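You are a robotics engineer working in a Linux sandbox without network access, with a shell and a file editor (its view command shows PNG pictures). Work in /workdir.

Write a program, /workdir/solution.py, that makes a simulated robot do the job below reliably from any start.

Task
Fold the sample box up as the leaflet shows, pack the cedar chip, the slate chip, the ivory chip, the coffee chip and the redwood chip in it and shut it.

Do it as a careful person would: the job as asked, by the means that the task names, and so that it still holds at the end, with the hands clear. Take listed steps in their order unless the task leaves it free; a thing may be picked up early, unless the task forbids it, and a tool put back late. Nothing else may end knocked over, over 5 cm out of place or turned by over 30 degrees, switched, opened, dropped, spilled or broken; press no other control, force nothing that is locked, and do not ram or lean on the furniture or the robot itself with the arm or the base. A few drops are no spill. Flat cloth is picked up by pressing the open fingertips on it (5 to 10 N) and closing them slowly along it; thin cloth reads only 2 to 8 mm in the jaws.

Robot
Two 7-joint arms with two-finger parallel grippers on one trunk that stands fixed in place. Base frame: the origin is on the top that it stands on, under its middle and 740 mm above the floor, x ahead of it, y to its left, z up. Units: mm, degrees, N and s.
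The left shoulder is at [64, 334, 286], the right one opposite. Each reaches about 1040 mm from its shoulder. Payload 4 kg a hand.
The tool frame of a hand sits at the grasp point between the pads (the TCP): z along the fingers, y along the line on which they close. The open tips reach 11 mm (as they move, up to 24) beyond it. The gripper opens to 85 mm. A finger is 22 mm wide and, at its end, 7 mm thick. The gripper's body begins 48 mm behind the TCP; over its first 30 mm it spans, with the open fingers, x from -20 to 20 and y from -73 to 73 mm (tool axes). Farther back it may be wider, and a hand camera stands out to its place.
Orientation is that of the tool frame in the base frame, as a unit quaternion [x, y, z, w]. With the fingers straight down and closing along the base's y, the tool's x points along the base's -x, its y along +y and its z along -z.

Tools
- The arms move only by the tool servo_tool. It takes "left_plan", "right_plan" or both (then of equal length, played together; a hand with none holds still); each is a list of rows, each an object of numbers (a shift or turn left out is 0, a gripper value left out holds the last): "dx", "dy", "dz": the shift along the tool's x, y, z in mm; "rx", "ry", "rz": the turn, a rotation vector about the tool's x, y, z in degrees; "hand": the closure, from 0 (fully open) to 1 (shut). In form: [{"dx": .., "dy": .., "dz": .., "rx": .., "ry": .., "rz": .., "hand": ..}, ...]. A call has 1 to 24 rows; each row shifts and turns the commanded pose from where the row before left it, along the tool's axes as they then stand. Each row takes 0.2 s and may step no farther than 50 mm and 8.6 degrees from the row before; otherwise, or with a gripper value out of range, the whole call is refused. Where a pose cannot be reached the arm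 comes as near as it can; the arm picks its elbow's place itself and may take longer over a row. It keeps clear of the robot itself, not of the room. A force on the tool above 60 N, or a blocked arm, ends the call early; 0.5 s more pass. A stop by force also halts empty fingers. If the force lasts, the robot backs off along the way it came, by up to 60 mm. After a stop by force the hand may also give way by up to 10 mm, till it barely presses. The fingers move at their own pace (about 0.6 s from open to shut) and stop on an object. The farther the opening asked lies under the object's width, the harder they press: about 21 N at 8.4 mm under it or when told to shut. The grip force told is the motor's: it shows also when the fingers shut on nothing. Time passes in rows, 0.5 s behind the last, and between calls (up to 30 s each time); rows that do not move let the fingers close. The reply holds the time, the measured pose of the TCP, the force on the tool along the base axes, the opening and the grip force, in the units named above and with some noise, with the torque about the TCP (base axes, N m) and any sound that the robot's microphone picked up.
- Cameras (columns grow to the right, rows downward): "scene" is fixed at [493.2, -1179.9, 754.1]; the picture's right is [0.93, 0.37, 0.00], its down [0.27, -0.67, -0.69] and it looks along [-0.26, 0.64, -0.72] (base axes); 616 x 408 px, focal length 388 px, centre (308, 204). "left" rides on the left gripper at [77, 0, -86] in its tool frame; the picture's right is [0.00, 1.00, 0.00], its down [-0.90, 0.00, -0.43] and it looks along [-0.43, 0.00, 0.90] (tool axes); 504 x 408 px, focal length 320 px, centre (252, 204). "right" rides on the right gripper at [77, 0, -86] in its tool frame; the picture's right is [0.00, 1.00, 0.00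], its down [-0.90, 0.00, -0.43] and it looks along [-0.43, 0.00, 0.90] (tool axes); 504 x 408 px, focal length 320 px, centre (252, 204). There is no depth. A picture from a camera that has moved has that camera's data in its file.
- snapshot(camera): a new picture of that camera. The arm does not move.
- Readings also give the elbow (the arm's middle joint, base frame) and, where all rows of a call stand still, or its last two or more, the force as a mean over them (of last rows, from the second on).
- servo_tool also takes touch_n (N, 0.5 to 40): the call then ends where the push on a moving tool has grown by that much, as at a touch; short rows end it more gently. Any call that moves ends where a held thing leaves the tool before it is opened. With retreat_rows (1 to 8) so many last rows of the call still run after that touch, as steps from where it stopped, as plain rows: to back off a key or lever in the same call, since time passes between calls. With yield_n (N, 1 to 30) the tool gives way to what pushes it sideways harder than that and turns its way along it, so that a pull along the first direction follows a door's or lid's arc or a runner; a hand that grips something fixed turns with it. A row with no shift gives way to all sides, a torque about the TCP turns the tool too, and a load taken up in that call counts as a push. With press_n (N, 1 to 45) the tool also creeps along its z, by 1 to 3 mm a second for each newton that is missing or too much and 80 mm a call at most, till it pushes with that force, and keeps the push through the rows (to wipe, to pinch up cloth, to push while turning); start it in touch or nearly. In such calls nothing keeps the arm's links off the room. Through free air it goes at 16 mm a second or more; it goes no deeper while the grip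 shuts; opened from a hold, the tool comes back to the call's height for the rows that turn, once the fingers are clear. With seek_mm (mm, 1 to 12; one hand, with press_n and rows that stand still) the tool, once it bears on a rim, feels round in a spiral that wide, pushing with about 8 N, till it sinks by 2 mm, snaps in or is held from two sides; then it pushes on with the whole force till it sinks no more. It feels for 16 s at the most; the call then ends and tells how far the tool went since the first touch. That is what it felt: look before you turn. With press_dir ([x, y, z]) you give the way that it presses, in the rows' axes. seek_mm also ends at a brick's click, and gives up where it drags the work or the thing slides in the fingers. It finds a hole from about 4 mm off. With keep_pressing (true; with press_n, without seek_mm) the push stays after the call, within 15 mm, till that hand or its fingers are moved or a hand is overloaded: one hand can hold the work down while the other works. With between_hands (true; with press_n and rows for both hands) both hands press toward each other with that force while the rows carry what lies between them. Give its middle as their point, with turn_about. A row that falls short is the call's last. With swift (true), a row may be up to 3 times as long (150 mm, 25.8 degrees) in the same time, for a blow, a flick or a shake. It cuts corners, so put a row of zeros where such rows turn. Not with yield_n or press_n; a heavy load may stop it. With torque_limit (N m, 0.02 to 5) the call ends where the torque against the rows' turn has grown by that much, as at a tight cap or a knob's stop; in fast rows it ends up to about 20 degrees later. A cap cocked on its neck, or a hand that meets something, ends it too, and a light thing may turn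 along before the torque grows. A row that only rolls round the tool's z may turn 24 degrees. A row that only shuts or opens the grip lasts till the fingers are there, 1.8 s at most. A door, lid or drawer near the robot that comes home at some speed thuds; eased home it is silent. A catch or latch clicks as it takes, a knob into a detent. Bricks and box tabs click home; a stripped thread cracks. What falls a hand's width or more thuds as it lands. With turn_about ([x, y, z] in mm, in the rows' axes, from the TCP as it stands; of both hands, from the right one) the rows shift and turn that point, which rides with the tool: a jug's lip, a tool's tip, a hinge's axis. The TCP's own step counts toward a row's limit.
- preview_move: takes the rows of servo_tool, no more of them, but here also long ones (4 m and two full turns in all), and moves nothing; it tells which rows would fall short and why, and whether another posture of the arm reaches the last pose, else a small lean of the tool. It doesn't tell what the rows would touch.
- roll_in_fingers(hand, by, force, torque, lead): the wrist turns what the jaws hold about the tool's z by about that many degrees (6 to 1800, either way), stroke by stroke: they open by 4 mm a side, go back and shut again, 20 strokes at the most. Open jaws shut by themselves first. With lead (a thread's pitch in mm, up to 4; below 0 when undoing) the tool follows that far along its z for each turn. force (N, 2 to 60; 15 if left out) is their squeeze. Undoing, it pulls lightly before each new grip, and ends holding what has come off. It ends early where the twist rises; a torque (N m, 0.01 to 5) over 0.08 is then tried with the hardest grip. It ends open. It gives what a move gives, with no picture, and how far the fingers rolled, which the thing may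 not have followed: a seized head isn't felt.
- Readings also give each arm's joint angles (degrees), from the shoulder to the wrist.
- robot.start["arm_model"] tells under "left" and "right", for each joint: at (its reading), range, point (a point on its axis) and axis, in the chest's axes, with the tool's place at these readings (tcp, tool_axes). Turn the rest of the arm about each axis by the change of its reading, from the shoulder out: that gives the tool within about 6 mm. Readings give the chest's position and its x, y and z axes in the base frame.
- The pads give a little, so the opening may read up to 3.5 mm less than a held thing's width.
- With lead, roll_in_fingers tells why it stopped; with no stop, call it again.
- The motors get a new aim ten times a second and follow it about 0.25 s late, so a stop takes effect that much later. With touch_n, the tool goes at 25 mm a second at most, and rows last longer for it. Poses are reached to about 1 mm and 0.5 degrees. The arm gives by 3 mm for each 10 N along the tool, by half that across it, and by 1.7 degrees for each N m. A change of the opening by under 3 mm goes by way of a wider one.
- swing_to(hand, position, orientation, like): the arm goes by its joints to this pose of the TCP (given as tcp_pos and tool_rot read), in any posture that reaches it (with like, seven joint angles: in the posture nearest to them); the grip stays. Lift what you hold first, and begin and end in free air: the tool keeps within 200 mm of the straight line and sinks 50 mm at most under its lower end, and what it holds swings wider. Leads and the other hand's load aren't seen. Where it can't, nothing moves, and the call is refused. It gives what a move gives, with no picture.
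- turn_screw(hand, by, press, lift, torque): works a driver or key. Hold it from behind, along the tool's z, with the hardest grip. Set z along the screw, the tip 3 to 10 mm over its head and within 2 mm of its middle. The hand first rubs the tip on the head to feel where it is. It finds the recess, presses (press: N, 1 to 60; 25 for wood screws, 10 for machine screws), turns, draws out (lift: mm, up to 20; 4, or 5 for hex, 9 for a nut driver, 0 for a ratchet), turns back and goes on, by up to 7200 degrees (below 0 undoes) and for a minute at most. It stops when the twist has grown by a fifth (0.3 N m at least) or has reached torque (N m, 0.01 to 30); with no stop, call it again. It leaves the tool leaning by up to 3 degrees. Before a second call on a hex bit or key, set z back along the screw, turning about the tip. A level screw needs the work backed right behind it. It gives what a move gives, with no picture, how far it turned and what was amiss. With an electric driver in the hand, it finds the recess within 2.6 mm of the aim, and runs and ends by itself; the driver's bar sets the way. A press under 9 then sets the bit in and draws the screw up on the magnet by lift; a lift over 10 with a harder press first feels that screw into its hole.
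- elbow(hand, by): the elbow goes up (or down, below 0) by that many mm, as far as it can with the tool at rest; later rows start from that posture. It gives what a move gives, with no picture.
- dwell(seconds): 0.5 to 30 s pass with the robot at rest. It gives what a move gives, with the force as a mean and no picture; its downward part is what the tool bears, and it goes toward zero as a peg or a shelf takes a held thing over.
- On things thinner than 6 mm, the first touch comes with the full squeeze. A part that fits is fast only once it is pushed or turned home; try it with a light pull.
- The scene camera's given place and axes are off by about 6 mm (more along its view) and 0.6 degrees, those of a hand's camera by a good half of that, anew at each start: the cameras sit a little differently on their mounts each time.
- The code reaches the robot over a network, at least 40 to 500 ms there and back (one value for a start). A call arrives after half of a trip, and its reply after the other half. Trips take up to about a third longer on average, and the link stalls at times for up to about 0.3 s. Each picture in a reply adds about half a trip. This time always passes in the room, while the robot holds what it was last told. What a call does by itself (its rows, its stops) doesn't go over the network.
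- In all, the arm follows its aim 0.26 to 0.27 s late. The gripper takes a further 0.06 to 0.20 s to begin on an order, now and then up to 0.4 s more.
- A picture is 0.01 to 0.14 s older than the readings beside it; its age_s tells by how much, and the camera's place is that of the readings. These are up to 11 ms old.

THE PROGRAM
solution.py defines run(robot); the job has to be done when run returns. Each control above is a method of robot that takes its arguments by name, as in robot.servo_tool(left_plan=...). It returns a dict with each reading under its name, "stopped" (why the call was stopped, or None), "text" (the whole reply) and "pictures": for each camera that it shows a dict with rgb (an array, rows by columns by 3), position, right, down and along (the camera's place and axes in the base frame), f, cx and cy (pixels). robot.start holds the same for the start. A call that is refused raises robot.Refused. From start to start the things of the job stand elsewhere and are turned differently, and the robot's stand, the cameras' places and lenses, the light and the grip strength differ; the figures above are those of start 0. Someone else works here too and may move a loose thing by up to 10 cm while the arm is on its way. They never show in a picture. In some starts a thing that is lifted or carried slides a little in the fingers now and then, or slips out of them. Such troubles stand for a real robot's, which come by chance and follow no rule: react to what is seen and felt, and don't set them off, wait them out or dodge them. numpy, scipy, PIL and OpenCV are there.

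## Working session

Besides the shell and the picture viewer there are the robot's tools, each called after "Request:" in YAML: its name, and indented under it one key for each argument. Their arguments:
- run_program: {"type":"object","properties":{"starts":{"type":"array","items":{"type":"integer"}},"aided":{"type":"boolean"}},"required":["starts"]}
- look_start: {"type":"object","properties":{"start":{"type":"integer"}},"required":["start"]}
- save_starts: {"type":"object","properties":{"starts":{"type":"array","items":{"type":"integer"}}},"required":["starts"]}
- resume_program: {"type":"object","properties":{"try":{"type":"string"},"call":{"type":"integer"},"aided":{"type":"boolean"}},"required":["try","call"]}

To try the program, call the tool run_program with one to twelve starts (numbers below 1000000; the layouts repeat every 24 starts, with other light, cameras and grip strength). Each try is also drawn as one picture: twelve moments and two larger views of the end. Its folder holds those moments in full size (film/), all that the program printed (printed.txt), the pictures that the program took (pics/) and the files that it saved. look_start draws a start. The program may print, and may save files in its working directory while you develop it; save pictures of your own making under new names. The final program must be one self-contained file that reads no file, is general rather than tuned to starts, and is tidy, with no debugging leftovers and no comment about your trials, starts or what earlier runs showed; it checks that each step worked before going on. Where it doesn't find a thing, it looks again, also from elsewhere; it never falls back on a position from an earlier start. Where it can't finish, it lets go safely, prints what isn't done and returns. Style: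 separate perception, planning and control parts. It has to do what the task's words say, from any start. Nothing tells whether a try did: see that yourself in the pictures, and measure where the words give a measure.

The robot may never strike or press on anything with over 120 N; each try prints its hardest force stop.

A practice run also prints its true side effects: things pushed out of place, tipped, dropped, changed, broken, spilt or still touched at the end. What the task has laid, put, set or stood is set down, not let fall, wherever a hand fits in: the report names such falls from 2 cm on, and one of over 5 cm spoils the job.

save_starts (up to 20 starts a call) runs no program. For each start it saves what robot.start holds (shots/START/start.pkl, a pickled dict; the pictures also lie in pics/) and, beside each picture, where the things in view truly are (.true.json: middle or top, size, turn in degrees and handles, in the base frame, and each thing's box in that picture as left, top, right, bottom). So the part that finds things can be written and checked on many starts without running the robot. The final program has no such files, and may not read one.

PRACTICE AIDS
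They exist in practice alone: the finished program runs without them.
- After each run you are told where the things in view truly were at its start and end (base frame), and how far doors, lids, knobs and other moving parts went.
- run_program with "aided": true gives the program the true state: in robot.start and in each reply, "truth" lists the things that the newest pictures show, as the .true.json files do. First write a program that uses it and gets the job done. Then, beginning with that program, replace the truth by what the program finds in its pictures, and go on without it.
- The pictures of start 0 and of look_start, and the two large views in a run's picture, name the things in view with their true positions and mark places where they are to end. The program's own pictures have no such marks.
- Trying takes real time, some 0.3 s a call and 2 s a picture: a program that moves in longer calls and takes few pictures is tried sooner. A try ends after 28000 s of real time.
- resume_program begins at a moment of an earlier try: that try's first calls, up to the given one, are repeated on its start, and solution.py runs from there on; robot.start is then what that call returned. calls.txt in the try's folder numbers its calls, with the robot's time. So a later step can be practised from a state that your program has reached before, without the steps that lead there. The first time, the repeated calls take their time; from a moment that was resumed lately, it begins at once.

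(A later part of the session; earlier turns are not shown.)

Request:
run_program:
  starts: [26,28,29,30,31,34,38,41,43,46]
  aided: true

```text
start 26: the program ran to its end; ended at 1903 s after 697 calls; force stops 0; side effects: none; picture: runs/095_start26/film.png
truly, at the start (base frame, mm): sample box middle [285.0, -547.0, 2.0], turned -179.0 degrees; cedar chip middle [235.0, -258.0, 10.0], turned -21.0 degrees; sample box inside top [285.0, -548.0, 3.0], turned -179.0 degrees; slate chip middle [335.0, -249.0, 10.0], turned -178.0 degrees; ivory chip middle [273.0, -144.0, 10.0], turned 155.0 degrees; coffee chip middle [152.0, -151.0, 10.0], turned -4.0 degrees; redwood chip middle [144.0, -254.0, 10.0], turned -98.0 degrees; sample box left side middle [420.0, -544.0, 2.0], turned to 0.0 degrees (shut 90.0, open 0.0); sample box front wall middle [282.0, -436.0, 2.0], turned to -0.0 degrees (shut 90.0, open 0.0); sample box left front ear middle [418.0, -431.0, 2.0], turned to -0.0 degrees (shut 90.0, open 0.0); sample box wall top middle [282.0, -408.0, 2.0], turned to -0.0 degrees (shut 90.0, open 0.0); sample box back wall middle [287.0, -657.0, 2.0], turned to -0.0 degrees (shut 90.0, open 0.0); sample box left back ear middle [422.0, -654.0, 2.0], turned to 0.0 degrees (shut 90.0, open 0.0); sample box inner wall middle [281.0, -382.0, 2.0], turned to -0.0 degrees (shut 90.0, open 0.0); sample box right side middle [149.0, -549.0, 2.0], turned to 0.0 degrees (shut 90.0, open 0.0); sample box right front ear middle [147.0, -437.0, 2.0], turned to -0.0 degrees (shut 90.0, open 0.0)
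truly, at the end (base frame, mm): sample box inside top [288.0, -295.0, 3.0], turned -82.0 degrees; sample box lid middle [291.0, -294.0, 49.0], turned to 90.2 degrees (shut 90.0, open 0.0); sample box wall top middle [204.0, -307.0, 50.0], turned to 81.7 degrees (shut 90.0, open 0.0); leaflet middle [-96.0, -612.0, 133.0], turned 87.0 degrees; sample box lid flap middle [212.0, -306.0, 28.0], turned to 94.6 degrees (shut 90.0, open 0.0); sample box inner wall middle [208.0, -306.0, 27.0], turned to 97.3 degrees (shut 90.0, open 0.0); sample box front wall middle [201.0, -307.0, 26.0], turned to 89.5 degrees (shut 90.0, open 0.0); sample box left lid wing middle [273.0, -188.0, 30.0], turned to 87.8 degrees (shut 90.0, open 0.0); sample box back wall middle [372.0, -283.0, 26.0], turned to 90.5 degrees (shut 90.0, open 0.0); sample box left side middle [271.0, -185.0, 26.0], turned to 89.8 degrees (shut 90.0, open 0.0); sample box right lid wing middle [304.0, -401.0, 30.0], turned to 87.8 degrees (shut 90.0, open 0.0); sample box right side middle [303.0, -405.0, 26.0], turned to 89.9 degrees (shut 90.0, open 0.0); green t-shirt middle [242.0, 54.0, 41.0], its own corners (two of the hem, then the upper outer ends) [[378.0, 10.0, 2.0], [242.0, 35.0, 1.0], [328.0, 131.0, 3.0], [312.0, -25.0, 1.0]], the middle of its top edge [102.0, 63.0, 9.0], 13% lying open
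truly, parts that move: sample box left side turns from 90 (shut) to 0 (open) degrees: 0 at the start, 0 to 146.8 on the way, 89.8 at the end; sample box front wall turns from 90 (shut) to 0 (open) degrees: -0 at the start, -0 to 90.5 on the way, 89.5 at the end; sample box left front ear turns from 90 (shut) to 0 (open) degrees: -0 at the start, -28 to 142.6 on the way, 89.6 at the end; sample box wall top turns from 90 (shut) to 0 (open) degrees: -0 at the start, -0 to 97.9 on the way, 81.7 at the end; sample box back wall turns from 90 (shut) to 0 (open) degrees: -0 at the start, -2.4 to 90.5 on the way, 90.5 at the end; sample box left back ear turns from 90 (shut) to 0 (open) degrees: 0 at the start, -28 to 148.1 on the way, 90 at the end; sample box inner wall turns from 90 (shut) to 0 (open) degrees: -0 at the start, -0 to 108 on the way, 97.3 at the end; sample box right side turns from 90 (shut) to 0 (open) degrees: 0 at the start, 0 to 156 on the way, 89.9 at the end
DONE
calls 697 cpu 103 fw90 wt82 iw97 bw90 lid90 lf95 rs90 rfe90 rbe90 rlw88 ls90 lfe90 lbe90 llw88

start 28: the program ran to its end; ended at 1868 s after 748 calls; force stops 0; side effects: none; picture: runs/095_start28/film.png
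truly, at the start (base frame, mm): sample box middle [141.0, 637.0, 2.0], turned 155.0 degrees; cedar chip middle [166.0, 257.0, 10.0], turned -173.0 degrees; sample box inside top [140.0, 636.0, 3.0], turned 155.0 degrees; slate chip middle [284.0, 257.0, 10.0], turned -13.0 degrees; ivory chip middle [44.0, 221.0, 10.0], turned -70.0 degrees; coffee chip middle [376.0, 313.0, 10.0], turned -179.0 degrees; redwood chip middle [287.0, 351.0, 10.0], turned -73.0 degrees; leaflet middle [480.0, 654.0, 133.0], turned -81.0 degrees; green t-shirt middle [158.0, 46.0, 41.0], its own corners (two of the hem, then the upper outer ends) [[21.0, 90.0, 2.0], [158.0, 65.0, 1.0], [72.0, -31.0, 3.0], [88.0, 125.0, 1.0]], the middle of its top edge [298.0, 37.0, 9.0], 13% lying open; sample box left side middle [264.0, 580.0, 2.0], turned to 0.0 degrees (shut 90.0, open 0.0); sample box left front ear middle [311.0, 682.0, 2.0], turned to -0.0 degrees (shut 90.0, open 0.0); sample box left back ear middle [217.0, 480.0, 2.0], turned to 0.0 degrees (shut 90.0, open 0.0); sample box front wall middle [187.0, 738.0, 2.0], turned to -0.0 degrees (shut 90.0, open 0.0); sample box left lid wing middle [162.0, 385.0, 2.0], turned to 0.0 degrees (shut 90.0, open 0.0); sample box wall top middle [199.0, 762.0, 2.0], turned to -0.0 degrees (shut 90.0, open 0.0)
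truly, at the end (base frame, mm): sample box inside top [408.0, 152.0, 3.0], turned 39.0 degrees; sample box lid middle [406.0, 154.0, 48.0], turned to 90.4 degrees (shut 90.0, open 0.0); sample box wall top middle [461.0, 85.0, 50.0], turned to 80.4 degrees (shut 90.0, open 0.0); sample box lid flap middle [456.0, 92.0, 27.0], turned to 94.0 degrees (shut 90.0, open 0.0); sample box inner wall middle [459.0, 88.0, 27.0], turned to 98.6 degrees (shut 90.0, open 0.0); sample box front wall middle [463.0, 82.0, 26.0], turned to 89.5 degrees (shut 90.0, open 0.0); sample box left lid wing middle [324.0, 84.0, 30.0], turned to 87.7 degrees (shut 90.0, open 0.0); sample box back wall middle [355.0, 218.0, 26.0], turned to 90.5 degrees (shut 90.0, open 0.0); sample box left side middle [322.0, 80.0, 26.0], turned to 89.2 degrees (shut 90.0, open 0.0); sample box right lid wing middle [492.0, 219.0, 30.0], turned to 87.7 degrees (shut 90.0, open 0.0); sample box right side middle [496.0, 220.0, 26.0], turned to 89.4 degrees (shut 90.0, open 0.0); green t-shirt middle [158.0, 46.0, 41.0], its own corners (two of the hem, then the upper outer ends) [[21.0, 90.0, 2.0], [158.0, 65.0, 1.0], [72.0, -31.0, 3.0], [88.0, 125.0, 1.0]], the middle of its top edge [298.0, 37.0, 9.0], 13% lying open
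truly, parts that move: sample box left side turns from 90 (shut) to 0 (open) degrees: 0 at the start, 0 to 153.5 on the way, 89.2 at the end; sample box left front ear turns from 90 (shut) to 0 (open) degrees: -0 at the start, -55 to 140.5 on the way, 89.6 at the end; sample box left back ear turns from 90 (shut) to 0 (open) degrees: 0 at the start, -55 to 141.6 on the way, 85.6 at the end; sample box front wall turns from 90 (shut) to 0 (open) degrees: -0 at the start, -0 to 89.8 on the way, 89.5 at the end; sample box left lid wing turns from 90 (shut) to 0 (open) degrees: 0 at the start, 0 to 104.4 on the way, 87.7 at the end; sample box wall top turns from 90 (shut) to 0 (open) degrees: -0 at the start, -0 to 97.7 on the way, 80.4 at the end; sample box right side turns from 90 (shut) to 0 (open) degrees: 0 at the start, 0 to 150.4 on the way, 89.4 at the end; sample box back wall turns from 90 (shut) to 0 (open) degrees: -0 at the start, -2.4 to 90.5 on the way, 90.5 at the end
DONE
calls 748 cpu 188 fw90 wt80 iw99 bw90 lid90 lf94 rs89 rfe90 rbe90 rlw88 ls89 lfe90 lbe86 llw88

start 29: the program ran to its end; ended at 1491 s after 664 calls; force stops 0; side effects: none; picture: runs/095_start29/film.png
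truly, at the start (base frame, mm): sample box middle [239.0, -503.0, 2.0], turned 173.0 degrees; cedar chip middle [328.0, -184.0, 10.0], turned 175.0 degrees; sample box inside top [239.0, -505.0, 3.0], turned 173.0 degrees; slate chip middle [313.0, -76.0, 10.0], turned -138.0 degrees; ivory chip middle [167.0, -237.0, 10.0], turned -156.0 degrees; coffee chip middle [74.0, -126.0, 10.0], turned 117.0 degrees; redwood chip middle [181.0, -86.0, 10.0], turned -46.0 degrees; sample box left side middle [374.0, -519.0, 2.0], turned to 0.0 degrees (shut 90.0, open 0.0); sample box left back ear middle [361.0, -628.0, 2.0], turned to 0.0 degrees (shut 90.0, open 0.0); sample box left front ear middle [387.0, -407.0, 2.0], turned to -0.0 degrees (shut 90.0, open 0.0); sample box left lid wing middle [339.0, -736.0, 2.0], turned to 0.0 degrees (shut 90.0, open 0.0); sample box back wall middle [226.0, -613.0, 2.0], turned to -0.0 degrees (shut 90.0, open 0.0); sample box front wall middle [252.0, -393.0, 2.0], turned to -0.0 degrees (shut 90.0, open 0.0); sample box wall top middle [255.0, -366.0, 2.0], turned to -0.0 degrees (shut 90.0, open 0.0); sample box inner wall middle [258.0, -339.0, 2.0], turned to -0.0 degrees (shut 90.0, open 0.0); sample box lid middle [214.0, -718.0, 2.0], turned to 0.0 degrees (shut 90.0, open 0.0)
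truly, at the end (base frame, mm): sample box inside top [268.0, -244.0, 3.0], turned -83.0 degrees; sample box lid middle [271.0, -244.0, 48.0], turned to 90.4 degrees (shut 90.0, open 0.0); sample box wall top middle [183.0, -255.0, 50.0], turned to 80.5 degrees (shut 90.0, open 0.0); sample box lid flap middle [192.0, -253.0, 27.0], turned to 94.9 degrees (shut 90.0, open 0.0); sample box inner wall middle [187.0, -254.0, 27.0], turned to 98.5 degrees (shut 90.0, open 0.0); sample box front wall middle [180.0, -255.0, 26.0], turned to 89.5 degrees (shut 90.0, open 0.0); sample box left lid wing middle [255.0, -137.0, 30.0], turned to 87.7 degrees (shut 90.0, open 0.0); sample box back wall middle [352.0, -234.0, 26.0], turned to 90.5 degrees (shut 90.0, open 0.0); sample box left side middle [253.0, -134.0, 26.0], turned to 89.5 degrees (shut 90.0, open 0.0); sample box right lid wing middle [281.0, -351.0, 30.0], turned to 87.8 degrees (shut 90.0, open 0.0); sample box right side middle [279.0, -355.0, 26.0], turned to 89.8 degrees (shut 90.0, open 0.0); green t-shirt middle [192.0, 104.0, 41.0], its own corners (two of the hem, then the upper outer ends) [[328.0, 60.0, 2.0], [192.0, 86.0, 1.0], [278.0, 181.0, 3.0], [262.0, 25.0, 1.0]], the middle of its top edge [52.0, 113.0, 9.0], 13% lying open
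truly, parts that move: sample box left side turns from 90 (shut) to 0 (open) degrees: 0 at the start, 0 to 150.4 on the way, 89.5 at the end; sample box left back ear turns from 90 (shut) to 0 (open) degrees: 0 at the start, -43.5 to 149.2 on the way, 89.9 at the end; sample box left front ear turns from 90 (shut) to 0 (open) degrees: -0 at the start, -43.6 to 142.8 on the way, 89.6 at the end; sample box left lid wing turns from 90 (shut) to 0 (open) degrees: 0 at the start, 0 to 104.1 on the way, 87.7 at the end; sample box back wall turns from 90 (shut) to 0 (open) degrees: -0 at the start, -2.4 to 90.5 on the way, 90.5 at the end; sample box front wall turns from 90 (shut) to 0 (open) degrees: -0 at the start, -0 to 90.5 on the way, 89.5 at the end; sample box wall top turns from 90 (shut) to 0 (open) degrees: -0 at the start, -0 to 98.3 on the way, 80.5 at the end; sample box inner wall turns from 90 (shut) to 0 (open) degrees: -0 at the start, -0 to 107.2 on the way, 98.5 at the end
DONE
calls 664 cpu 103 fw90 wt80 iw98 bw90 lid90 lf95 rs90 rfe90 rbe90 rlw88 ls90 lfe90 lbe90 llw88

start 30: the program ran to its end; ended at 1663 s after 636 calls; force stops 0; side effects: none; picture: runs/095_start30/film.png
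truly, at the start (base frame, mm): sample box middle [204.0, -469.0, 2.0], turned 179.0 degrees; cedar chip middle [364.0, -170.0, 10.0], turned 81.0 degrees; sample box inside top [204.0, -471.0, 3.0], turned 179.0 degrees; slate chip middle [360.0, -3.0, 10.0], turned -80.0 degrees; ivory chip middle [244.0, -188.0, 10.0], turned 138.0 degrees; coffee chip middle [167.0, -73.0, 10.0], turned 65.0 degrees; redwood chip middle [103.0, -168.0, 10.0], turned 35.0 degrees; sample box left back ear middle [338.0, -581.0, 2.0], turned to 0.0 degrees (shut 90.0, open 0.0); sample box left lid wing middle [327.0, -690.0, 2.0], turned to 0.0 degrees (shut 90.0, open 0.0); sample box left side middle [340.0, -470.0, 2.0], turned to 0.0 degrees (shut 90.0, open 0.0); sample box back wall middle [203.0, -580.0, 2.0], turned to -0.0 degrees (shut 90.0, open 0.0); sample box lid middle [202.0, -685.0, 2.0], turned to 0.0 degrees (shut 90.0, open 0.0); sample box left front ear middle [341.0, -358.0, 2.0], turned to -0.0 degrees (shut 90.0, open 0.0); sample box lid flap middle [200.0, -786.0, 2.0], turned to 0.0 degrees (shut 90.0, open 0.0); sample box front wall middle [206.0, -358.0, 2.0], turned to -0.0 degrees (shut 90.0, open 0.0); sample box wall top middle [206.0, -331.0, 2.0], turned to -0.0 degrees (shut 90.0, open 0.0)
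truly, at the end (base frame, mm): sample box inside top [258.0, -233.0, 3.0], turned -77.0 degrees; sample box lid middle [261.0, -233.0, 48.0], turned to 90.6 degrees (shut 90.0, open 0.0); sample box wall top middle [175.0, -252.0, 50.0], turned to 80.8 degrees (shut 90.0, open 0.0); sample box lid flap middle [184.0, -250.0, 27.0], turned to 95.1 degrees (shut 90.0, open 0.0); sample box inner wall middle [179.0, -252.0, 27.0], turned to 98.3 degrees (shut 90.0, open 0.0); sample box front wall middle [172.0, -253.0, 26.0], turned to 89.5 degrees (shut 90.0, open 0.0); sample box left lid wing middle [234.0, -128.0, 29.0], turned to 87.8 degrees (shut 90.0, open 0.0); sample box back wall middle [340.0, -214.0, 26.0], turned to 90.5 degrees (shut 90.0, open 0.0); sample box left side middle [231.0, -125.0, 26.0], turned to 89.6 degrees (shut 90.0, open 0.0); sample box right lid wing middle [282.0, -338.0, 29.0], turned to 87.8 degrees (shut 90.0, open 0.0); sample box right side middle [282.0, -342.0, 26.0], turned to 89.8 degrees (shut 90.0, open 0.0); leaflet middle [-108.0, -366.0, 133.0], turned 90.0 degrees; green t-shirt middle [242.0, 154.0, 41.0], its own corners (two of the hem, then the upper outer ends) [[378.0, 110.0, 2.0], [242.0, 136.0, 1.0], [328.0, 231.0, 3.0], [312.0, 75.0, 1.0]], the middle of its top edge [102.0, 163.0, 9.0], 13% lying open
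truly, parts that move: sample box left back ear turns from 90 (shut) to 0 (open) degrees: 0 at the start, -45.9 to 146.3 on the way, 90 at the end; sample box left lid wing turns from 90 (shut) to 0 (open) degrees: 0 at the start, 0 to 103.7 on the way, 87.8 at the end; sample box left side turns from 90 (shut) to 0 (open) degrees: 0 at the start, 0 to 151 on the way, 89.6 at the end; sample box back wall turns from 90 (shut) to 0 (open) degrees: -0 at the start, -2.7 to 90.5 on the way, 90.5 at the end; sample box lid turns from 90 (shut) to 0 (open) degrees: 0 at the start, -2.2 to 90.6 on the way, 90.6 at the end; sample box left front ear turns from 90 (shut) to 0 (open) degrees: -0 at the start, -45.9 to 142 on the way, 89.6 at the end; sample box lid flap turns from 90 (shut) to 0 (open) degrees: 0 at the start, 0 to 159.4 on the way, 95.1 at the end; sample box front wall turns from 90 (shut) to 0 (open) degrees: -0 at the start, -0 to 90.7 on the way, 89.5 at the end
DONE
calls 636 cpu 121 fw90 wt81 iw98 bw90 lid91 lf95 rs90 rfe90 rbe90 rlw88 ls90 lfe90 lbe90 llw88

start 31: the program ran to its end; ended at 1675 s after 680 calls; force stops 0; side effects: none; picture: runs/095_start31/film.png
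truly, at the start (base frame, mm): sample box middle [201.0, -491.0, 2.0], turned 180.0 degrees; cedar chip middle [202.0, -180.0, 10.0], turned -119.0 degrees; sample box inside top [201.0, -492.0, 3.0], turned 180.0 degrees; slate chip middle [118.0, -212.0, 10.0], turned 4.0 degrees; ivory chip middle [308.0, -50.0, 10.0], turned -99.0 degrees; coffee chip middle [327.0, -200.0, 10.0], turned -105.0 degrees; redwood chip middle [114.0, -84.0, 10.0], turned -31.0 degrees; sample box left back ear middle [336.0, -602.0, 2.0], turned to 0.0 degrees (shut 90.0, open 0.0); sample box left side middle [337.0, -492.0, 2.0], turned to 0.0 degrees (shut 90.0, open 0.0); sample box left lid wing middle [325.0, -711.0, 2.0], turned to 0.0 degrees (shut 90.0, open 0.0); sample box back wall middle [200.0, -601.0, 2.0], turned to -0.0 degrees (shut 90.0, open 0.0); sample box left front ear middle [338.0, -379.0, 2.0], turned to -0.0 degrees (shut 90.0, open 0.0); sample box lid middle [199.0, -707.0, 2.0], turned to 0.0 degrees (shut 90.0, open 0.0); sample box front wall middle [202.0, -380.0, 2.0], turned to -0.0 degrees (shut 90.0, open 0.0); sample box lid flap middle [199.0, -808.0, 2.0], turned to 0.0 degrees (shut 90.0, open 0.0)
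truly, at the end (base frame, mm): sample box middle [245.0, -504.0, 2.0], turned -65.0 degrees; sample box inside top [246.0, -503.0, 3.0], turned -65.0 degrees; redwood chip middle [218.0, -459.0, 32.0], turned -64.0 degrees; sample box lid middle [249.0, -502.0, 49.0], turned to 90.2 degrees (shut 90.0, open 0.0); sample box wall top middle [169.0, -539.0, 50.0], turned to 80.0 degrees (shut 90.0, open 0.0); sample box lid flap middle [177.0, -535.0, 28.0], turned to 94.6 degrees (shut 90.0, open 0.0); sample box inner wall middle [172.0, -537.0, 27.0], turned to 99.0 degrees (shut 90.0, open 0.0); sample box front wall middle [166.0, -540.0, 26.0], turned to 89.5 degrees (shut 90.0, open 0.0); sample box right lid wing middle [291.0, -601.0, 30.0], turned to 87.8 degrees (shut 90.0, open 0.0); sample box back wall middle [323.0, -468.0, 26.0], turned to 90.5 degrees (shut 90.0, open 0.0); sample box left lid wing middle [201.0, -405.0, 30.0], turned to 87.7 degrees (shut 90.0, open 0.0); sample box right side middle [292.0, -605.0, 26.0], turned to 89.7 degrees (shut 90.0, open 0.0); sample box left side middle [198.0, -402.0, 26.0], turned to 89.2 degrees (shut 90.0, open 0.0); sample box left back ear middle [285.0, -392.0, 26.0], turned to 90.7 degrees (shut 90.0, open 0.0); green t-shirt middle [192.0, 104.0, 41.0], its own corners (two of the hem, then the upper outer ends) [[328.0, 60.0, 2.0], [192.0, 86.0, 1.0], [278.0, 181.0, 3.0], [262.0, 25.0, 1.0]], the middle of its top edge [52.0, 113.0, 9.0], 13% lying open; leaflet middle [-147.0, -403.0, 133.0], turned 80.0 degrees
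truly, parts that move: sample box left back ear turns from 90 (shut) to 0 (open) degrees: 0 at the start, -44.7 to 152.3 on the way, 90.7 at the end; sample box left side turns from 90 (shut) to 0 (open) degrees: 0 at the start, 0 to 150.7 on the way, 89.2 at the end; sample box left lid wing turns from 90 (shut) to 0 (open) degrees: 0 at the start, 0 to 108.6 on the way, 87.7 at the end; sample box back wall turns from 90 (shut) to 0 (open) degrees: -0 at the start, -2.7 to 90.5 on the way, 90.5 at the end; sample box left front ear turns from 90 (shut) to 0 (open) degrees: -0 at the start, -44.7 to 145.1 on the way, 89.6 at the end; sample box lid turns from 90 (shut) to 0 (open) degrees: 0 at the start, -1.5 to 90.2 on the way, 90.2 at the end; sample box front wall turns from 90 (shut) to 0 (open) degrees: -0 at the start, -0 to 90 on the way, 89.5 at the end; sample box lid flap turns from 90 (shut) to 0 (open) degrees: 0 at the start, 0 to 158.5 on the way, 94.6 at the end
DONE
calls 680 cpu 104 fw90 wt80 iw99 bw90 lid90 lf95 rs90 rfe90 rbe90 rlw88 ls89 lfe90 lbe91 llw88

start 34: the program ran to its end; ended at 1521 s after 683 calls; force stops 0; side effects: none; picture: runs/095_start34/film.png
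truly, at the start (base frame, mm): sample box middle [207.0, -497.0, 2.0], turned -169.0 degrees; cedar chip middle [214.0, -222.0, 10.0], turned 60.0 degrees; sample box inside top [207.0, -499.0, 3.0], turned -169.0 degrees; slate chip middle [334.0, -216.0, 10.0], turned -110.0 degrees; ivory chip middle [301.0, -40.0, 10.0], turned -85.0 degrees; coffee chip middle [103.0, -129.0, 10.0], turned -49.0 degrees; redwood chip middle [3.0, -196.0, 10.0], turned 129.0 degrees; sample box left back ear middle [361.0, -579.0, 2.0], turned to 0.0 degrees (shut 90.0, open 0.0); sample box left side middle [340.0, -471.0, 2.0], turned to 0.0 degrees (shut 90.0, open 0.0); sample box left lid wing middle [372.0, -688.0, 2.0], turned to 0.0 degrees (shut 90.0, open 0.0); sample box back wall middle [228.0, -606.0, 2.0], turned to -0.0 degrees (shut 90.0, open 0.0); sample box lid middle [248.0, -709.0, 2.0], turned to 0.0 degrees (shut 90.0, open 0.0); sample box left front ear middle [318.0, -361.0, 2.0], turned to -0.0 degrees (shut 90.0, open 0.0); sample box front wall middle [185.0, -388.0, 2.0], turned to -0.0 degrees (shut 90.0, open 0.0); sample box lid flap middle [268.0, -808.0, 2.0], turned to 0.0 degrees (shut 90.0, open 0.0); sample box wall top middle [180.0, -361.0, 2.0], turned to -0.0 degrees (shut 90.0, open 0.0)
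truly, at the end (base frame, mm): sample box inside top [297.0, -304.0, 3.0], turned -68.0 degrees; sample box lid middle [300.0, -303.0, 48.0], turned to 90.7 degrees (shut 90.0, open 0.0); sample box wall top middle [218.0, -337.0, 50.0], turned to 80.2 degrees (shut 90.0, open 0.0); sample box lid flap middle [226.0, -333.0, 27.0], turned to 94.1 degrees (shut 90.0, open 0.0); sample box inner wall middle [222.0, -335.0, 27.0], turned to 98.9 degrees (shut 90.0, open 0.0); sample box front wall middle [215.0, -338.0, 26.0], turned to 89.5 degrees (shut 90.0, open 0.0); sample box left lid wing middle [256.0, -205.0, 29.0], turned to 87.8 degrees (shut 90.0, open 0.0); sample box back wall middle [376.0, -272.0, 26.0], turned to 90.5 degrees (shut 90.0, open 0.0); sample box left side middle [253.0, -202.0, 26.0], turned to 89.9 degrees (shut 90.0, open 0.0); sample box right lid wing middle [338.0, -404.0, 29.0], turned to 87.7 degrees (shut 90.0, open 0.0); sample box right side middle [338.0, -408.0, 26.0], turned to 89.3 degrees (shut 90.0, open 0.0); leaflet middle [-146.0, -547.0, 133.0], turned 91.0 degrees
truly, parts that move: sample box left back ear turns from 90 (shut) to 0 (open) degrees: 0 at the start, -55 to 149.2 on the way, 90 at the end; sample box left side turns from 90 (shut) to 0 (open) degrees: 0 at the start, 0 to 153.6 on the way, 89.9 at the end; sample box left lid wing turns from 90 (shut) to 0 (open) degrees: 0 at the start, 0 to 105 on the way, 87.8 at the end; sample box back wall turns from 90 (shut) to 0 (open) degrees: -0 at the start, -2.4 to 90.5 on the way, 90.5 at the end; sample box lid turns from 90 (shut) to 0 (open) degrees: 0 at the start, -3.4 to 90.7 on the way, 90.7 at the end; sample box left front ear turns from 90 (shut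) to 0 (open) degrees: -0 at the start, -55 to 143.2 on the way, 89.6 at the end; sample box front wall turns from 90 (shut) to 0 (open) degrees: -0 at the start, -0 to 89.9 on the way, 89.5 at the end; sample box lid flap turns from 90 (shut) to 0 (open) degrees: 0 at the start, 0 to 157.8 on the way, 94.1 at the end
DONE
calls 683 cpu 125 fw90 wt80 iw99 bw90 lid91 lf94 rs89 rfe90 rbe90 rlw88 ls90 lfe90 lbe90 llw88

start 38: the program ran to its end; ended at 377 s after 135 calls; force stops 0; side effects: pressed on wall front with the arm or base; picture: runs/095_start38/film.png
truly, at the start (base frame, mm): sample box middle [506.0, -317.0, 2.0], turned -127.0 degrees; cedar chip middle [345.0, -90.0, 10.0], turned -43.0 degrees; sample box inside top [507.0, -318.0, 3.0], turned -127.0 degrees; slate chip middle [134.0, -146.0, 10.0], turned 45.0 degrees; ivory chip middle [385.0, 70.0, 10.0], turned 132.0 degrees; coffee chip middle [491.0, -56.0, 10.0], turned 165.0 degrees; redwood chip middle [259.0, -35.0, 10.0], turned 159.0 degrees; leaflet middle [280.0, -500.0, 133.0], turned 149.0 degrees; sample box left front ear middle [496.0, -141.0, 2.0], turned to 0.0 degrees (shut 90.0, open 0.0); sample box right side middle [425.0, -426.0, 2.0], turned to -0.0 degrees (shut 90.0, open 0.0); sample box right back ear middle [513.0, -492.0, 2.0], turned to 0.0 degrees (shut 90.0, open 0.0); sample box back wall middle [594.0, -383.0, 2.0], turned to -0.0 degrees (shut 90.0, open 0.0); sample box right front ear middle [334.0, -359.0, 2.0], turned to 0.0 degrees (shut 90.0, open 0.0); sample box front wall middle [417.0, -251.0, 2.0], turned to 0.0 degrees (shut 90.0, open 0.0); sample box inner wall middle [373.0, -219.0, 2.0], turned to 0.0 degrees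 (shut 90.0, open 0.0); sample box right lid wing middle [607.0, -549.0, 2.0], turned to 0.0 degrees (shut 90.0, open 0.0)
truly, at the end (base frame, mm): sample box middle [506.0, -317.0, 2.0], turned -127.0 degrees; cedar chip middle [345.0, -90.0, 10.0], turned -43.0 degrees; sample box inside top [507.0, -318.0, 3.0], turned -127.0 degrees; slate chip middle [134.0, -146.0, 10.0], turned 45.0 degrees; ivory chip middle [385.0, 70.0, 10.0], turned 132.0 degrees; coffee chip middle [491.0, -56.0, 10.0], turned 165.0 degrees; redwood chip middle [259.0, -35.0, 10.0], turned 159.0 degrees; sample box front wall middle [417.0, -251.0, 2.0], turned to 0.0 degrees (shut 90.0, open 0.0); leaflet middle [280.0, -500.0, 133.0], turned 149.0 degrees; sample box back wall middle [594.0, -383.0, 2.0], turned to -0.0 degrees (shut 90.0, open 0.0); sample box right side middle [425.0, -426.0, 2.0], turned to -0.0 degrees (shut 90.0, open 0.0); sample box wall top middle [395.0, -235.0, 2.0], turned to 0.0 degrees (shut 90.0, open 0.0); sample box left side middle [587.0, -208.0, 2.0], turned to -0.0 degrees (shut 90.0, open 0.0); sample box inner wall middle [373.0, -219.0, 2.0], turned to 0.0 degrees (shut 90.0, open 0.0); sample box right front ear middle [334.0, -359.0, 2.0], turned to 0.0 degrees (shut 90.0, open 0.0); sample box right back ear middle [513.0, -492.0, 2.0], turned to 0.0 degrees (shut 90.0, open 0.0)
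truly, parts that move: sample box left front ear turns from 90 (shut) to 0 (open) degrees: 0 at the start, 0 to 0 on the way, 0 at the end; sample box right side turns from 90 (shut) to 0 (open) degrees: -0 at the start, -0 to -0 on the way, -0 at the end; sample box right back ear turns from 90 (shut) to 0 (open) degrees: 0 at the start, 0 to 0 on the way, 0 at the end; sample box back wall turns from 90 (shut) to 0 (open) degrees: -0 at the start, -0 to -0 on the way, -0 at the end; sample box right front ear turns from 90 (shut) to 0 (open) degrees: 0 at the start, 0 to 0 on the way, 0 at the end; sample box front wall turns from 90 (shut) to 0 (open) degrees: 0 at the start, 0 to 0 on the way, 0 at the end; sample box inner wall turns from 90 (shut) to 0 (open) degrees: 0 at the start, 0 to 0 on the way, 0 at the end; sample box right lid wing turns from 90 (shut) to 0 (open) degrees: 0 at the start, 0 to 0 on the way, 0 at the end
FAIL <run_path>.Trouble: the flat blank is not found
calls 135 cpu 38

start 41: the program ran to its end; ended at 463 s after 186 calls; force stops 0; side effects: none; picture: runs/095_start41/film.png
truly, at the start (base frame, mm): sample box middle [171.0, 545.0, 2.0], turned 33.0 degrees; cedar chip middle [132.0, 233.0, 10.0], turned 179.0 degrees; sample box inside top [170.0, 547.0, 3.0], turned 33.0 degrees; slate chip middle [5.0, 139.0, 10.0], turned 111.0 degrees; ivory chip middle [285.0, 213.0, 10.0], turned -100.0 degrees; redwood chip middle [281.0, 84.0, 10.0], turned 153.0 degrees; leaflet middle [490.0, 461.0, 133.0], turned -96.0 degrees; sample box right front ear middle [346.0, 524.0, 2.0], turned to -0.0 degrees (shut 90.0, open 0.0); sample box inner wall middle [261.0, 407.0, 2.0], turned to 0.0 degrees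 (shut 90.0, open 0.0); sample box wall top middle [246.0, 429.0, 2.0], turned to 0.0 degrees (shut 90.0, open 0.0); sample box front wall middle [231.0, 452.0, 2.0], turned to -0.0 degrees (shut 90.0, open 0.0); sample box right side middle [285.0, 619.0, 2.0], turned to 0.0 degrees (shut 90.0, open 0.0); green t-shirt middle [158.0, -154.0, 41.0], its own corners (two of the hem, then the upper outer ends) [[22.0, -110.0, 2.0], [158.0, -136.0, 1.0], [72.0, -231.0, 3.0], [88.0, -75.0, 1.0]], the middle of its top edge [298.0, -163.0, 9.0], 13% lying open; sample box left front ear middle [118.0, 377.0, 2.0], turned to 0.0 degrees (shut 90.0, open 0.0); sample box right back ear middle [225.0, 711.0, 2.0], turned to 0.0 degrees (shut 90.0, open 0.0)
truly, at the end (base frame, mm): sample box middle [147.0, 558.0, 2.0], turned 33.0 degrees; cedar chip middle [132.0, 233.0, 10.0], turned 179.0 degrees; sample box inside top [146.0, 559.0, 3.0], turned 33.0 degrees; slate chip middle [5.0, 139.0, 10.0], turned 111.0 degrees; redwood chip middle [281.0, 84.0, 10.0], turned 153.0 degrees; sample box left front ear middle [102.0, 398.0, 26.0], turned to -29.0 degrees (shut 90.0, open 0.0); sample box front wall middle [208.0, 465.0, 2.0], turned to 0.3 degrees (shut 90.0, open 0.0); sample box wall top middle [223.0, 442.0, 2.0], turned to 0.0 degrees (shut 90.0, open 0.0); sample box inner wall middle [237.0, 420.0, 2.0], turned to 0.0 degrees (shut 90.0, open 0.0); sample box left side middle [54.0, 497.0, 26.0], turned to 91.7 degrees (shut 90.0, open 0.0); sample box right front ear middle [267.0, 533.0, 30.0], turned to 84.5 degrees (shut 90.0, open 0.0); sample box left back ear middle [-16.0, 578.0, 26.0], turned to -31.5 degrees (shut 90.0, open 0.0); sample box right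 side middle [244.0, 621.0, 25.0], turned to 80.0 degrees (shut 90.0, open 0.0); sample box back wall middle [87.0, 650.0, 2.0], turned to 0.0 degrees (shut 90.0, open 0.0); sample box left lid wing middle [-78.0, 673.0, 2.0], turned to 0.0 degrees (shut 90.0, open 0.0); sample box right back ear middle [190.0, 716.0, 24.0], turned to -15.0 degrees (shut 90.0, open 0.0)
truly, parts that move: sample box right front ear turns from 90 (shut) to 0 (open) degrees: -0 at the start, -32.3 to 144.6 on the way, 84.5 at the end; sample box inner wall turns from 90 (shut) to 0 (open) degrees: 0 at the start, 0 to 0 on the way, 0 at the end; sample box wall top turns from 90 (shut) to 0 (open) degrees: 0 at the start, 0 to 0 on the way, 0 at the end; sample box front wall turns from 90 (shut) to 0 (open) degrees: -0 at the start, -0 to 0.5 on the way, 0.3 at the end; sample box right side turns from 90 (shut) to 0 (open) degrees: 0 at the start, 0 to 147.7 on the way, 80 at the end; sample box left front ear turns from 90 (shut) to 0 (open) degrees: 0 at the start, -58.3 to 0 on the way, -29 at the end; sample box right back ear turns from 90 (shut) to 0 (open) degrees: 0 at the start, -32.3 to 0.1 on the way, -15 at the end; sample box back wall turns from 90 (shut) to 0 (open) degrees: 0 at the start, 0 to 0.2 on the way, 0 at the end
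FAIL <run_path>.Trouble: the left front ear is not folded: there is no place on the table for this step
calls 186 cpu 76 rs80 rfe84 rbe-15 ls92 lfe-29 lbe-32

start 43: the program ran to its end; ended at 1597 s after 666 calls; force stops 0; side effects: none; picture: runs/095_start43/film.png
truly, at the start (base frame, mm): sample box middle [254.0, -521.0, 2.0], turned -175.0 degrees; cedar chip middle [336.0, -250.0, 10.0], turned 133.0 degrees; sample box inside top [254.0, -523.0, 3.0], turned -175.0 degrees; slate chip middle [414.0, -157.0, 10.0], turned 1.0 degrees; ivory chip middle [133.0, -109.0, 10.0], turned -110.0 degrees; coffee chip middle [274.0, -149.0, 10.0], turned -157.0 degrees; redwood chip middle [122.0, -242.0, 10.0], turned 107.0 degrees; sample box left side middle [389.0, -510.0, 2.0], turned to 0.0 degrees (shut 90.0, open 0.0); sample box left back ear middle [398.0, -620.0, 2.0], turned to 0.0 degrees (shut 90.0, open 0.0); sample box left front ear middle [380.0, -398.0, 2.0], turned to -0.0 degrees (shut 90.0, open 0.0); sample box left lid wing middle [397.0, -729.0, 2.0], turned to 0.0 degrees (shut 90.0, open 0.0); green t-shirt middle [242.0, 54.0, 41.0], its own corners (two of the hem, then the upper outer ends) [[378.0, 10.0, 2.0], [242.0, 35.0, 1.0], [328.0, 131.0, 3.0], [312.0, -25.0, 1.0]], the middle of its top edge [102.0, 63.0, 9.0], 13% lying open; sample box back wall middle [263.0, -631.0, 2.0], turned to -0.0 degrees (shut 90.0, open 0.0); sample box front wall middle [245.0, -411.0, 2.0], turned to -0.0 degrees (shut 90.0, open 0.0); sample box lid middle [272.0, -737.0, 2.0], turned to 0.0 degrees (shut 90.0, open 0.0); sample box wall top middle [243.0, -383.0, 2.0], turned to -0.0 degrees (shut 90.0, open 0.0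)
truly, at the end (base frame, mm): sample box middle [327.0, -440.0, 2.0], turned -56.0 degrees; cedar chip middle [281.0, -408.0, 13.0], turned -56.0 degrees; sample box inside top [329.0, -440.0, 3.0], turned -56.0 degrees; slate chip middle [358.0, -420.0, 13.0], turned 124.0 degrees; redwood chip middle [284.0, -409.0, 32.0], turned -54.0 degrees; sample box lid middle [331.0, -438.0, 48.0], turned to 90.5 degrees (shut 90.0, open 0.0); sample box wall top middle [258.0, -487.0, 50.0], turned to 81.0 degrees (shut 90.0, open 0.0); sample box lid flap middle [265.0, -482.0, 27.0], turned to 95.1 degrees (shut 90.0, open 0.0); sample box inner wall middle [261.0, -485.0, 27.0], turned to 98.0 degrees (shut 90.0, open 0.0); sample box right lid wing middle [389.0, -529.0, 29.0], turned to 87.8 degrees (shut 90.0, open 0.0); sample box front wall middle [255.0, -489.0, 26.0], turned to 89.5 degrees (shut 90.0, open 0.0); sample box back wall middle [399.0, -392.0, 26.0], turned to 90.5 degrees (shut 90.0, open 0.0); sample box right side middle [390.0, -533.0, 26.0], turned to 89.6 degrees (shut 90.0, open 0.0); sample box left lid wing middle [268.0, -350.0, 29.0], turned to 87.7 degrees (shut 90.0, open 0.0); sample box left side middle [264.0, -348.0, 26.0], turned to 89.3 degrees (shut 90.0, open 0.0); green t-shirt middle [242.0, 54.0, 41.0], its own corners (two of the hem, then the upper outer ends) [[378.0, 10.0, 2.0], [242.0, 35.0, 1.0], [328.0, 131.0, 3.0], [312.0, -25.0, 1.0]], the middle of its top edge [102.0, 63.0, 9.0], 13% lying open
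truly, parts that move: sample box left side turns from 90 (shut) to 0 (open) degrees: 0 at the start, 0 to 152.2 on the way, 89.3 at the end; sample box left back ear turns from 90 (shut) to 0 (open) degrees: 0 at the start, -50.4 to 148.3 on the way, 90 at the end; sample box left front ear turns from 90 (shut) to 0 (open) degrees: -0 at the start, -50.4 to 143.9 on the way, 89.6 at the end; sample box left lid wing turns from 90 (shut) to 0 (open) degrees: 0 at the start, 0 to 104.1 on the way, 87.7 at the end; sample box back wall turns from 90 (shut) to 0 (open) degrees: -0 at the start, -2.7 to 90.5 on the way, 90.5 at the end; sample box front wall turns from 90 (shut) to 0 (open) degrees: -0 at the start, -0 to 89.8 on the way, 89.5 at the end; sample box lid turns from 90 (shut) to 0 (open) degrees: 0 at the start, -2.2 to 90.5 on the way, 90.5 at the end; sample box wall top turns from 90 (shut) to 0 (open) degrees: -0 at the start, -0 to 97.8 on the way, 81 at the end
DONE
calls 666 cpu 116 fw90 wt81 iw98 bw90 lid90 lf95 rs90 rfe90 rbe90 rlw88 ls89 lfe90 lbe90 llw88

start 46: the program ran to its end; ended at 1444 s after 622 calls; force stops 0; side effects: none; picture: runs/095_start46/film.png
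truly, at the start (base frame, mm): sample box middle [581.0, -250.0, 2.0], turned -168.0 degrees; cedar chip middle [143.0, -159.0, 10.0], turned 21.0 degrees; sample box inside top [581.0, -252.0, 3.0], turned -168.0 degrees; slate chip middle [407.0, 105.0, 10.0], turned 13.0 degrees; ivory chip middle [316.0, -211.0, 10.0], turned 143.0 degrees; coffee chip middle [295.0, -42.0, 10.0], turned 17.0 degrees; redwood chip middle [429.0, -12.0, 10.0], turned -131.0 degrees; sample box right lid wing middle [506.0, -491.0, 2.0], turned to 0.0 degrees (shut 90.0, open 0.0); sample box lid middle [628.0, -461.0, 2.0], turned to 0.0 degrees (shut 90.0, open 0.0); sample box lid flap middle [650.0, -560.0, 2.0], turned to 0.0 degrees (shut 90.0, open 0.0); sample box right back ear middle [473.0, -387.0, 2.0], turned to 0.0 degrees (shut 90.0, open 0.0); sample box back wall middle [605.0, -358.0, 2.0], turned to -0.0 degrees (shut 90.0, open 0.0); leaflet middle [289.0, -567.0, 133.0], turned 137.0 degrees; sample box left lid wing middle [751.0, -437.0, 2.0], turned to 0.0 degrees (shut 90.0, open 0.0); sample box right side middle [449.0, -279.0, 2.0], turned to 0.0 degrees (shut 90.0, open 0.0); sample box left back ear middle [737.0, -328.0, 2.0], turned to 0.0 degrees (shut 90.0, open 0.0)
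truly, at the end (base frame, mm): sample box inside top [462.0, -295.0, 3.0], turned -50.0 degrees; sample box lid middle [464.0, -293.0, 48.0], turned to 90.6 degrees (shut 90.0, open 0.0); sample box wall top middle [397.0, -350.0, 50.0], turned to 80.3 degrees (shut 90.0, open 0.0); sample box lid flap middle [404.0, -344.0, 27.0], turned to 94.6 degrees (shut 90.0, open 0.0); sample box inner wall middle [400.0, -347.0, 27.0], turned to 98.7 degrees (shut 90.0, open 0.0); sample box front wall middle [394.0, -352.0, 26.0], turned to 89.5 degrees (shut 90.0, open 0.0); sample box left lid wing middle [393.0, -212.0, 29.0], turned to 87.8 degrees (shut 90.0, open 0.0); sample box back wall middle [527.0, -240.0, 26.0], turned to 90.5 degrees (shut 90.0, open 0.0); sample box right lid wing middle [531.0, -377.0, 29.0], turned to 87.8 degrees (shut 90.0, open 0.0); sample box left side middle [389.0, -210.0, 26.0], turned to 89.7 degrees (shut 90.0, open 0.0); sample box right side middle [533.0, -381.0, 26.0], turned to 89.8 degrees (shut 90.0, open 0.0); leaflet middle [289.0, -567.0, 133.0], turned 137.0 degrees; green t-shirt middle [133.0, 138.0, 41.0], its own corners (two of the hem, then the upper outer ends) [[260.0, 203.0, 2.0], [146.0, 125.0, 1.0], [139.0, 253.0, 3.0], [238.0, 132.0, 1.0]], the middle of its top edge [28.0, 46.0, 9.0], 13% lying open
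truly, parts that move: sample box right lid wing turns from 90 (shut) to 0 (open) degrees: 0 at the start, 0 to 103.8 on the way, 87.8 at the end; sample box lid turns from 90 (shut) to 0 (open) degrees: 0 at the start, -1.2 to 90.6 on the way, 90.6 at the end; sample box lid flap turns from 90 (shut) to 0 (open) degrees: 0 at the start, 0 to 158.5 on the way, 94.6 at the end; sample box right back ear turns from 90 (shut) to 0 (open) degrees: 0 at the start, -25.6 to 150.8 on the way, 89.6 at the end; sample box back wall turns from 90 (shut) to 0 (open) degrees: -0 at the start, -2.3 to 90.5 on the way, 90.5 at the end; sample box left lid wing turns from 90 (shut) to 0 (open) degrees: 0 at the start, 0 to 95.2 on the way, 87.8 at the end; sample box right side turns from 90 (shut) to 0 (open) degrees: 0 at the start, 0 to 145.3 on the way, 89.8 at the end; sample box left back ear turns from 90 (shut) to 0 (open) degrees: 0 at the start, -27.9 to 148.9 on the way, 90 at the end
DONE
calls 622 cpu 93 fw90 wt80 iw99 bw90 lid91 lf95 rs90 rfe90 rbe90 rlw88 ls90 lfe90 lbe90 llw88
```

```bash
cd /workdir; cut -c1-260 runs/095_start38/log.txt | head -30; echo; cut -c1-200 runs/095_start41/log.txt | head -50
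```

```text
calibrated False [0.09, 0.13, 0.09, 0.11, 0.13, 0.0, 0.0, 0.62]
  [62] STOP stopped in row 18 (right hand): the arm was blocked (upper arm on something outside); the commanded pose is no [[29.4, 29.0, -1.4, 61.8, 0.7, 89.1, -0.9], [-10.1, -7.1, 18.3, 105.9, 2.2, 68.4, 5.8]]
Looking from elsewhere: the move of the right hand ended early: stopped in row 18 (right hand): the arm was blocked (upper arm on something outside); the commanded pose is now the measured one
  [70] STOP stopped (right hand): the arm was blocked (upper arm on something outside); the commanded pose is now the meas [[29.4, 29.0, -1.4, 61.8, 0.7, 89.1, -0.9], [-38.8, -17.7, -10.1, 112.2, -11.1, 98.2, 117.7]]
  [72] STOP stopped (right hand): the arm was blocked (upper arm on something outside); the commanded pose is now the meas [[29.4, 29.0, -1.4, 61.8, 0.7, 89.1, -0.9], [-39.5, -17.7, -10.2, 112.2, -11.1, 98.2, 117.5]]
  [74] STOP stopped (right hand): the arm was blocked (upper arm on something outside); the commanded pose is now the meas [[29.5, 29.0, -1.5, 61.7, 0.7, 89.2, -1.0], [-29.7, -15.5, -10.2, 104.7, -12.0, 105.7, 101.3]]
  [77] STOP stopped in row 14 (right hand): the arm was blocked (upper arm on something outside); the commanded pose is no [[29.5, 29.0, -1.5, 61.7, 0.7, 89.1, -1.0], [18.2, -8.4, -19.7, 102.6, -19.8, 93.2, 7.5]]
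Looking from elsewhere: the move of the right hand ended early: stopped in row 14 (right hand): the arm was blocked (upper arm on something outside); the commanded pose is now the measured one
  [78] STOP stopped (right hand): the arm was blocked (forearm on something outside); the commanded pose is now the measur [[29.5, 29.0, -1.5, 61.7, 0.7, 89.2, -1.0], [24.1, -8.1, -14.8, 102.7, -19.2, 92.8, 6.3]]
  [79] STOP stopped in row 5 (right hand): the arm was blocked (forearm on something outside); the commanded pose is now t [[29.5, 29.0, -1.5, 61.7, 0.7, 89.2, -1.0], [25.7, -7.6, -19.4, 102.6, -17.1, 93.4, -3.3]]
Looking from elsewhere: the move of the right hand ended early: stopped in row 5 (right hand): the arm was blocked (forearm on something outside); the commanded pose is now the measured one
  [80] STOP stopped in row 3 (right hand): the arm was blocked (forearm on something outside); the commanded pose is now t [[29.5, 29.0, -1.5, 61.7, 0.7, 89.2, -1.0], [26.6, -7.3, -21.4, 102.6, -16.2, 93.7, -5.7]]
Looking from elsewhere: the move of the right hand ended early: stopped in row 3 (right hand): the arm was blocked (forearm on something outside); the commanded pose is now the measured one
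  [88] STOP stopped in row 10 (right hand): the arm was blocked (forearm on something outside); the commanded pose is now  [[44.8, 0.9, 15.0, 99.4, 0.1, 79.8, 0.0], [35.4, -6.1, -28.2, 102.5, -10.6, 73.9, 20.1]]
Looking from elsewhere: the move of the right hand ended early: stopped in row 10 (right hand): the arm was blocked (forearm on something outside); the commanded pose is now the measured one
calibrated False [0.25, 0.2, 0.18, 0.37, 0.36, 0.4, 0.28, 0.41, 0.0, 0.0, 0.0, 0.0, 0.0, 0.16]
calibrated False [0.06, 0.14, 0.09, 0.11, 0.0, 0.08, 0.68]
[135] FAIL Traceback (most recent call last):
  File "solution.py", line 2628, in guarded
    try: f(); say('DONE')
         ~^^
  File "solution.py", line 2581, in do
    for f in s.stages().values(): f()
                                  ~^^
  File "solution.py", line 1946, in survey
    raise Trouble("the flat blank is not found")
<run_path>.Trouble: the flat blank is not found


calibrated True [1.0, 0.89, 0.92, 0.95, 0.89, 0.93, 0.99, 0.0, 0.99, 0.0, 0.0, 0.9]
  [40-60] seek None 16 missing 0 [1, 1, 1, 1, 1]
survey 12 [0.5 0.6] -0.2 0.0 [624.5 830.2  54.5 375. ] [1, 1, 1, 1, 1]
[60] slide ('l', [270, 15]) [131.5 545.6  32.8]
  [70] box shifted [13.   1.3] 0
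    -> F 11 2 G27 | 
[80] raise_side right side ('l', [0, -10, -1]) ('r', [0, 0, 80, 42, 1])
  [96] box shifted [-9.4 -1.3] -0
    -> F 18 25 G27 | rs88 rfe-15 rbe-15
[115] raise_side left side ('l', [40, 15, 1]) ('r', [20, 40, 80, 58, -1])
  [130] box shifted [15.4  9.5] 0
  [139] box shifted [-6.5 -5.9] -0
    -> F 20 25 G27 | rs87 rfe-15 rbe-15 ls92 lfe-29 lbe-32
[148] turn_ear right front ear ('l', [45, 10, 135]) ('r', [-70, -40, 100, 42, 1])
    -> F 2 19 G27 | rs80 rfe84 rbe-15 ls92 lfe-29 lbe-32
Trying the left front ear again: there is no place on the table for this step
Trying the left front ear again: there is no place on the table for this step
Trying the left front ear again: there is no place on the table for this step
Trying the left front ear again: there is no place on the table for this step
Trying the left front ear again: there is no place on the table for this step
Trying the left front ear again: there is no place on the table for this step
Trying the left front ear again: there is no place on the table for this step
[186] FAIL bove exception, another exception occurred:

Traceback (most recent call last):
  File "solution.py", line 2628, in guarded
    try: f(); say('DONE')
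         ~^^
  File "solution.py", line 2581, in do
    for f in s.stages().values(): f()
                                  ~^^
  File "solution.py", line 2291, in fold_front
    self.crease(("left front ear", "right front ear"), turning_ear, self.turn_ear, 72)
    ~~~~~~~~~~~^^^^^^^^^^^^^^^^^^^^^^^^^^^^^^^^^^^^^^^^^^^^^^^^^^^^^^^^^^^^^^^^^^^^^^^
  File "solution.py", line 2324, in crease
    raise Trouble(f"the {panel} is not folded: {trouble}")
<run_path>.Trouble: the left front ear is not folded: there is no place on the table for this step
```

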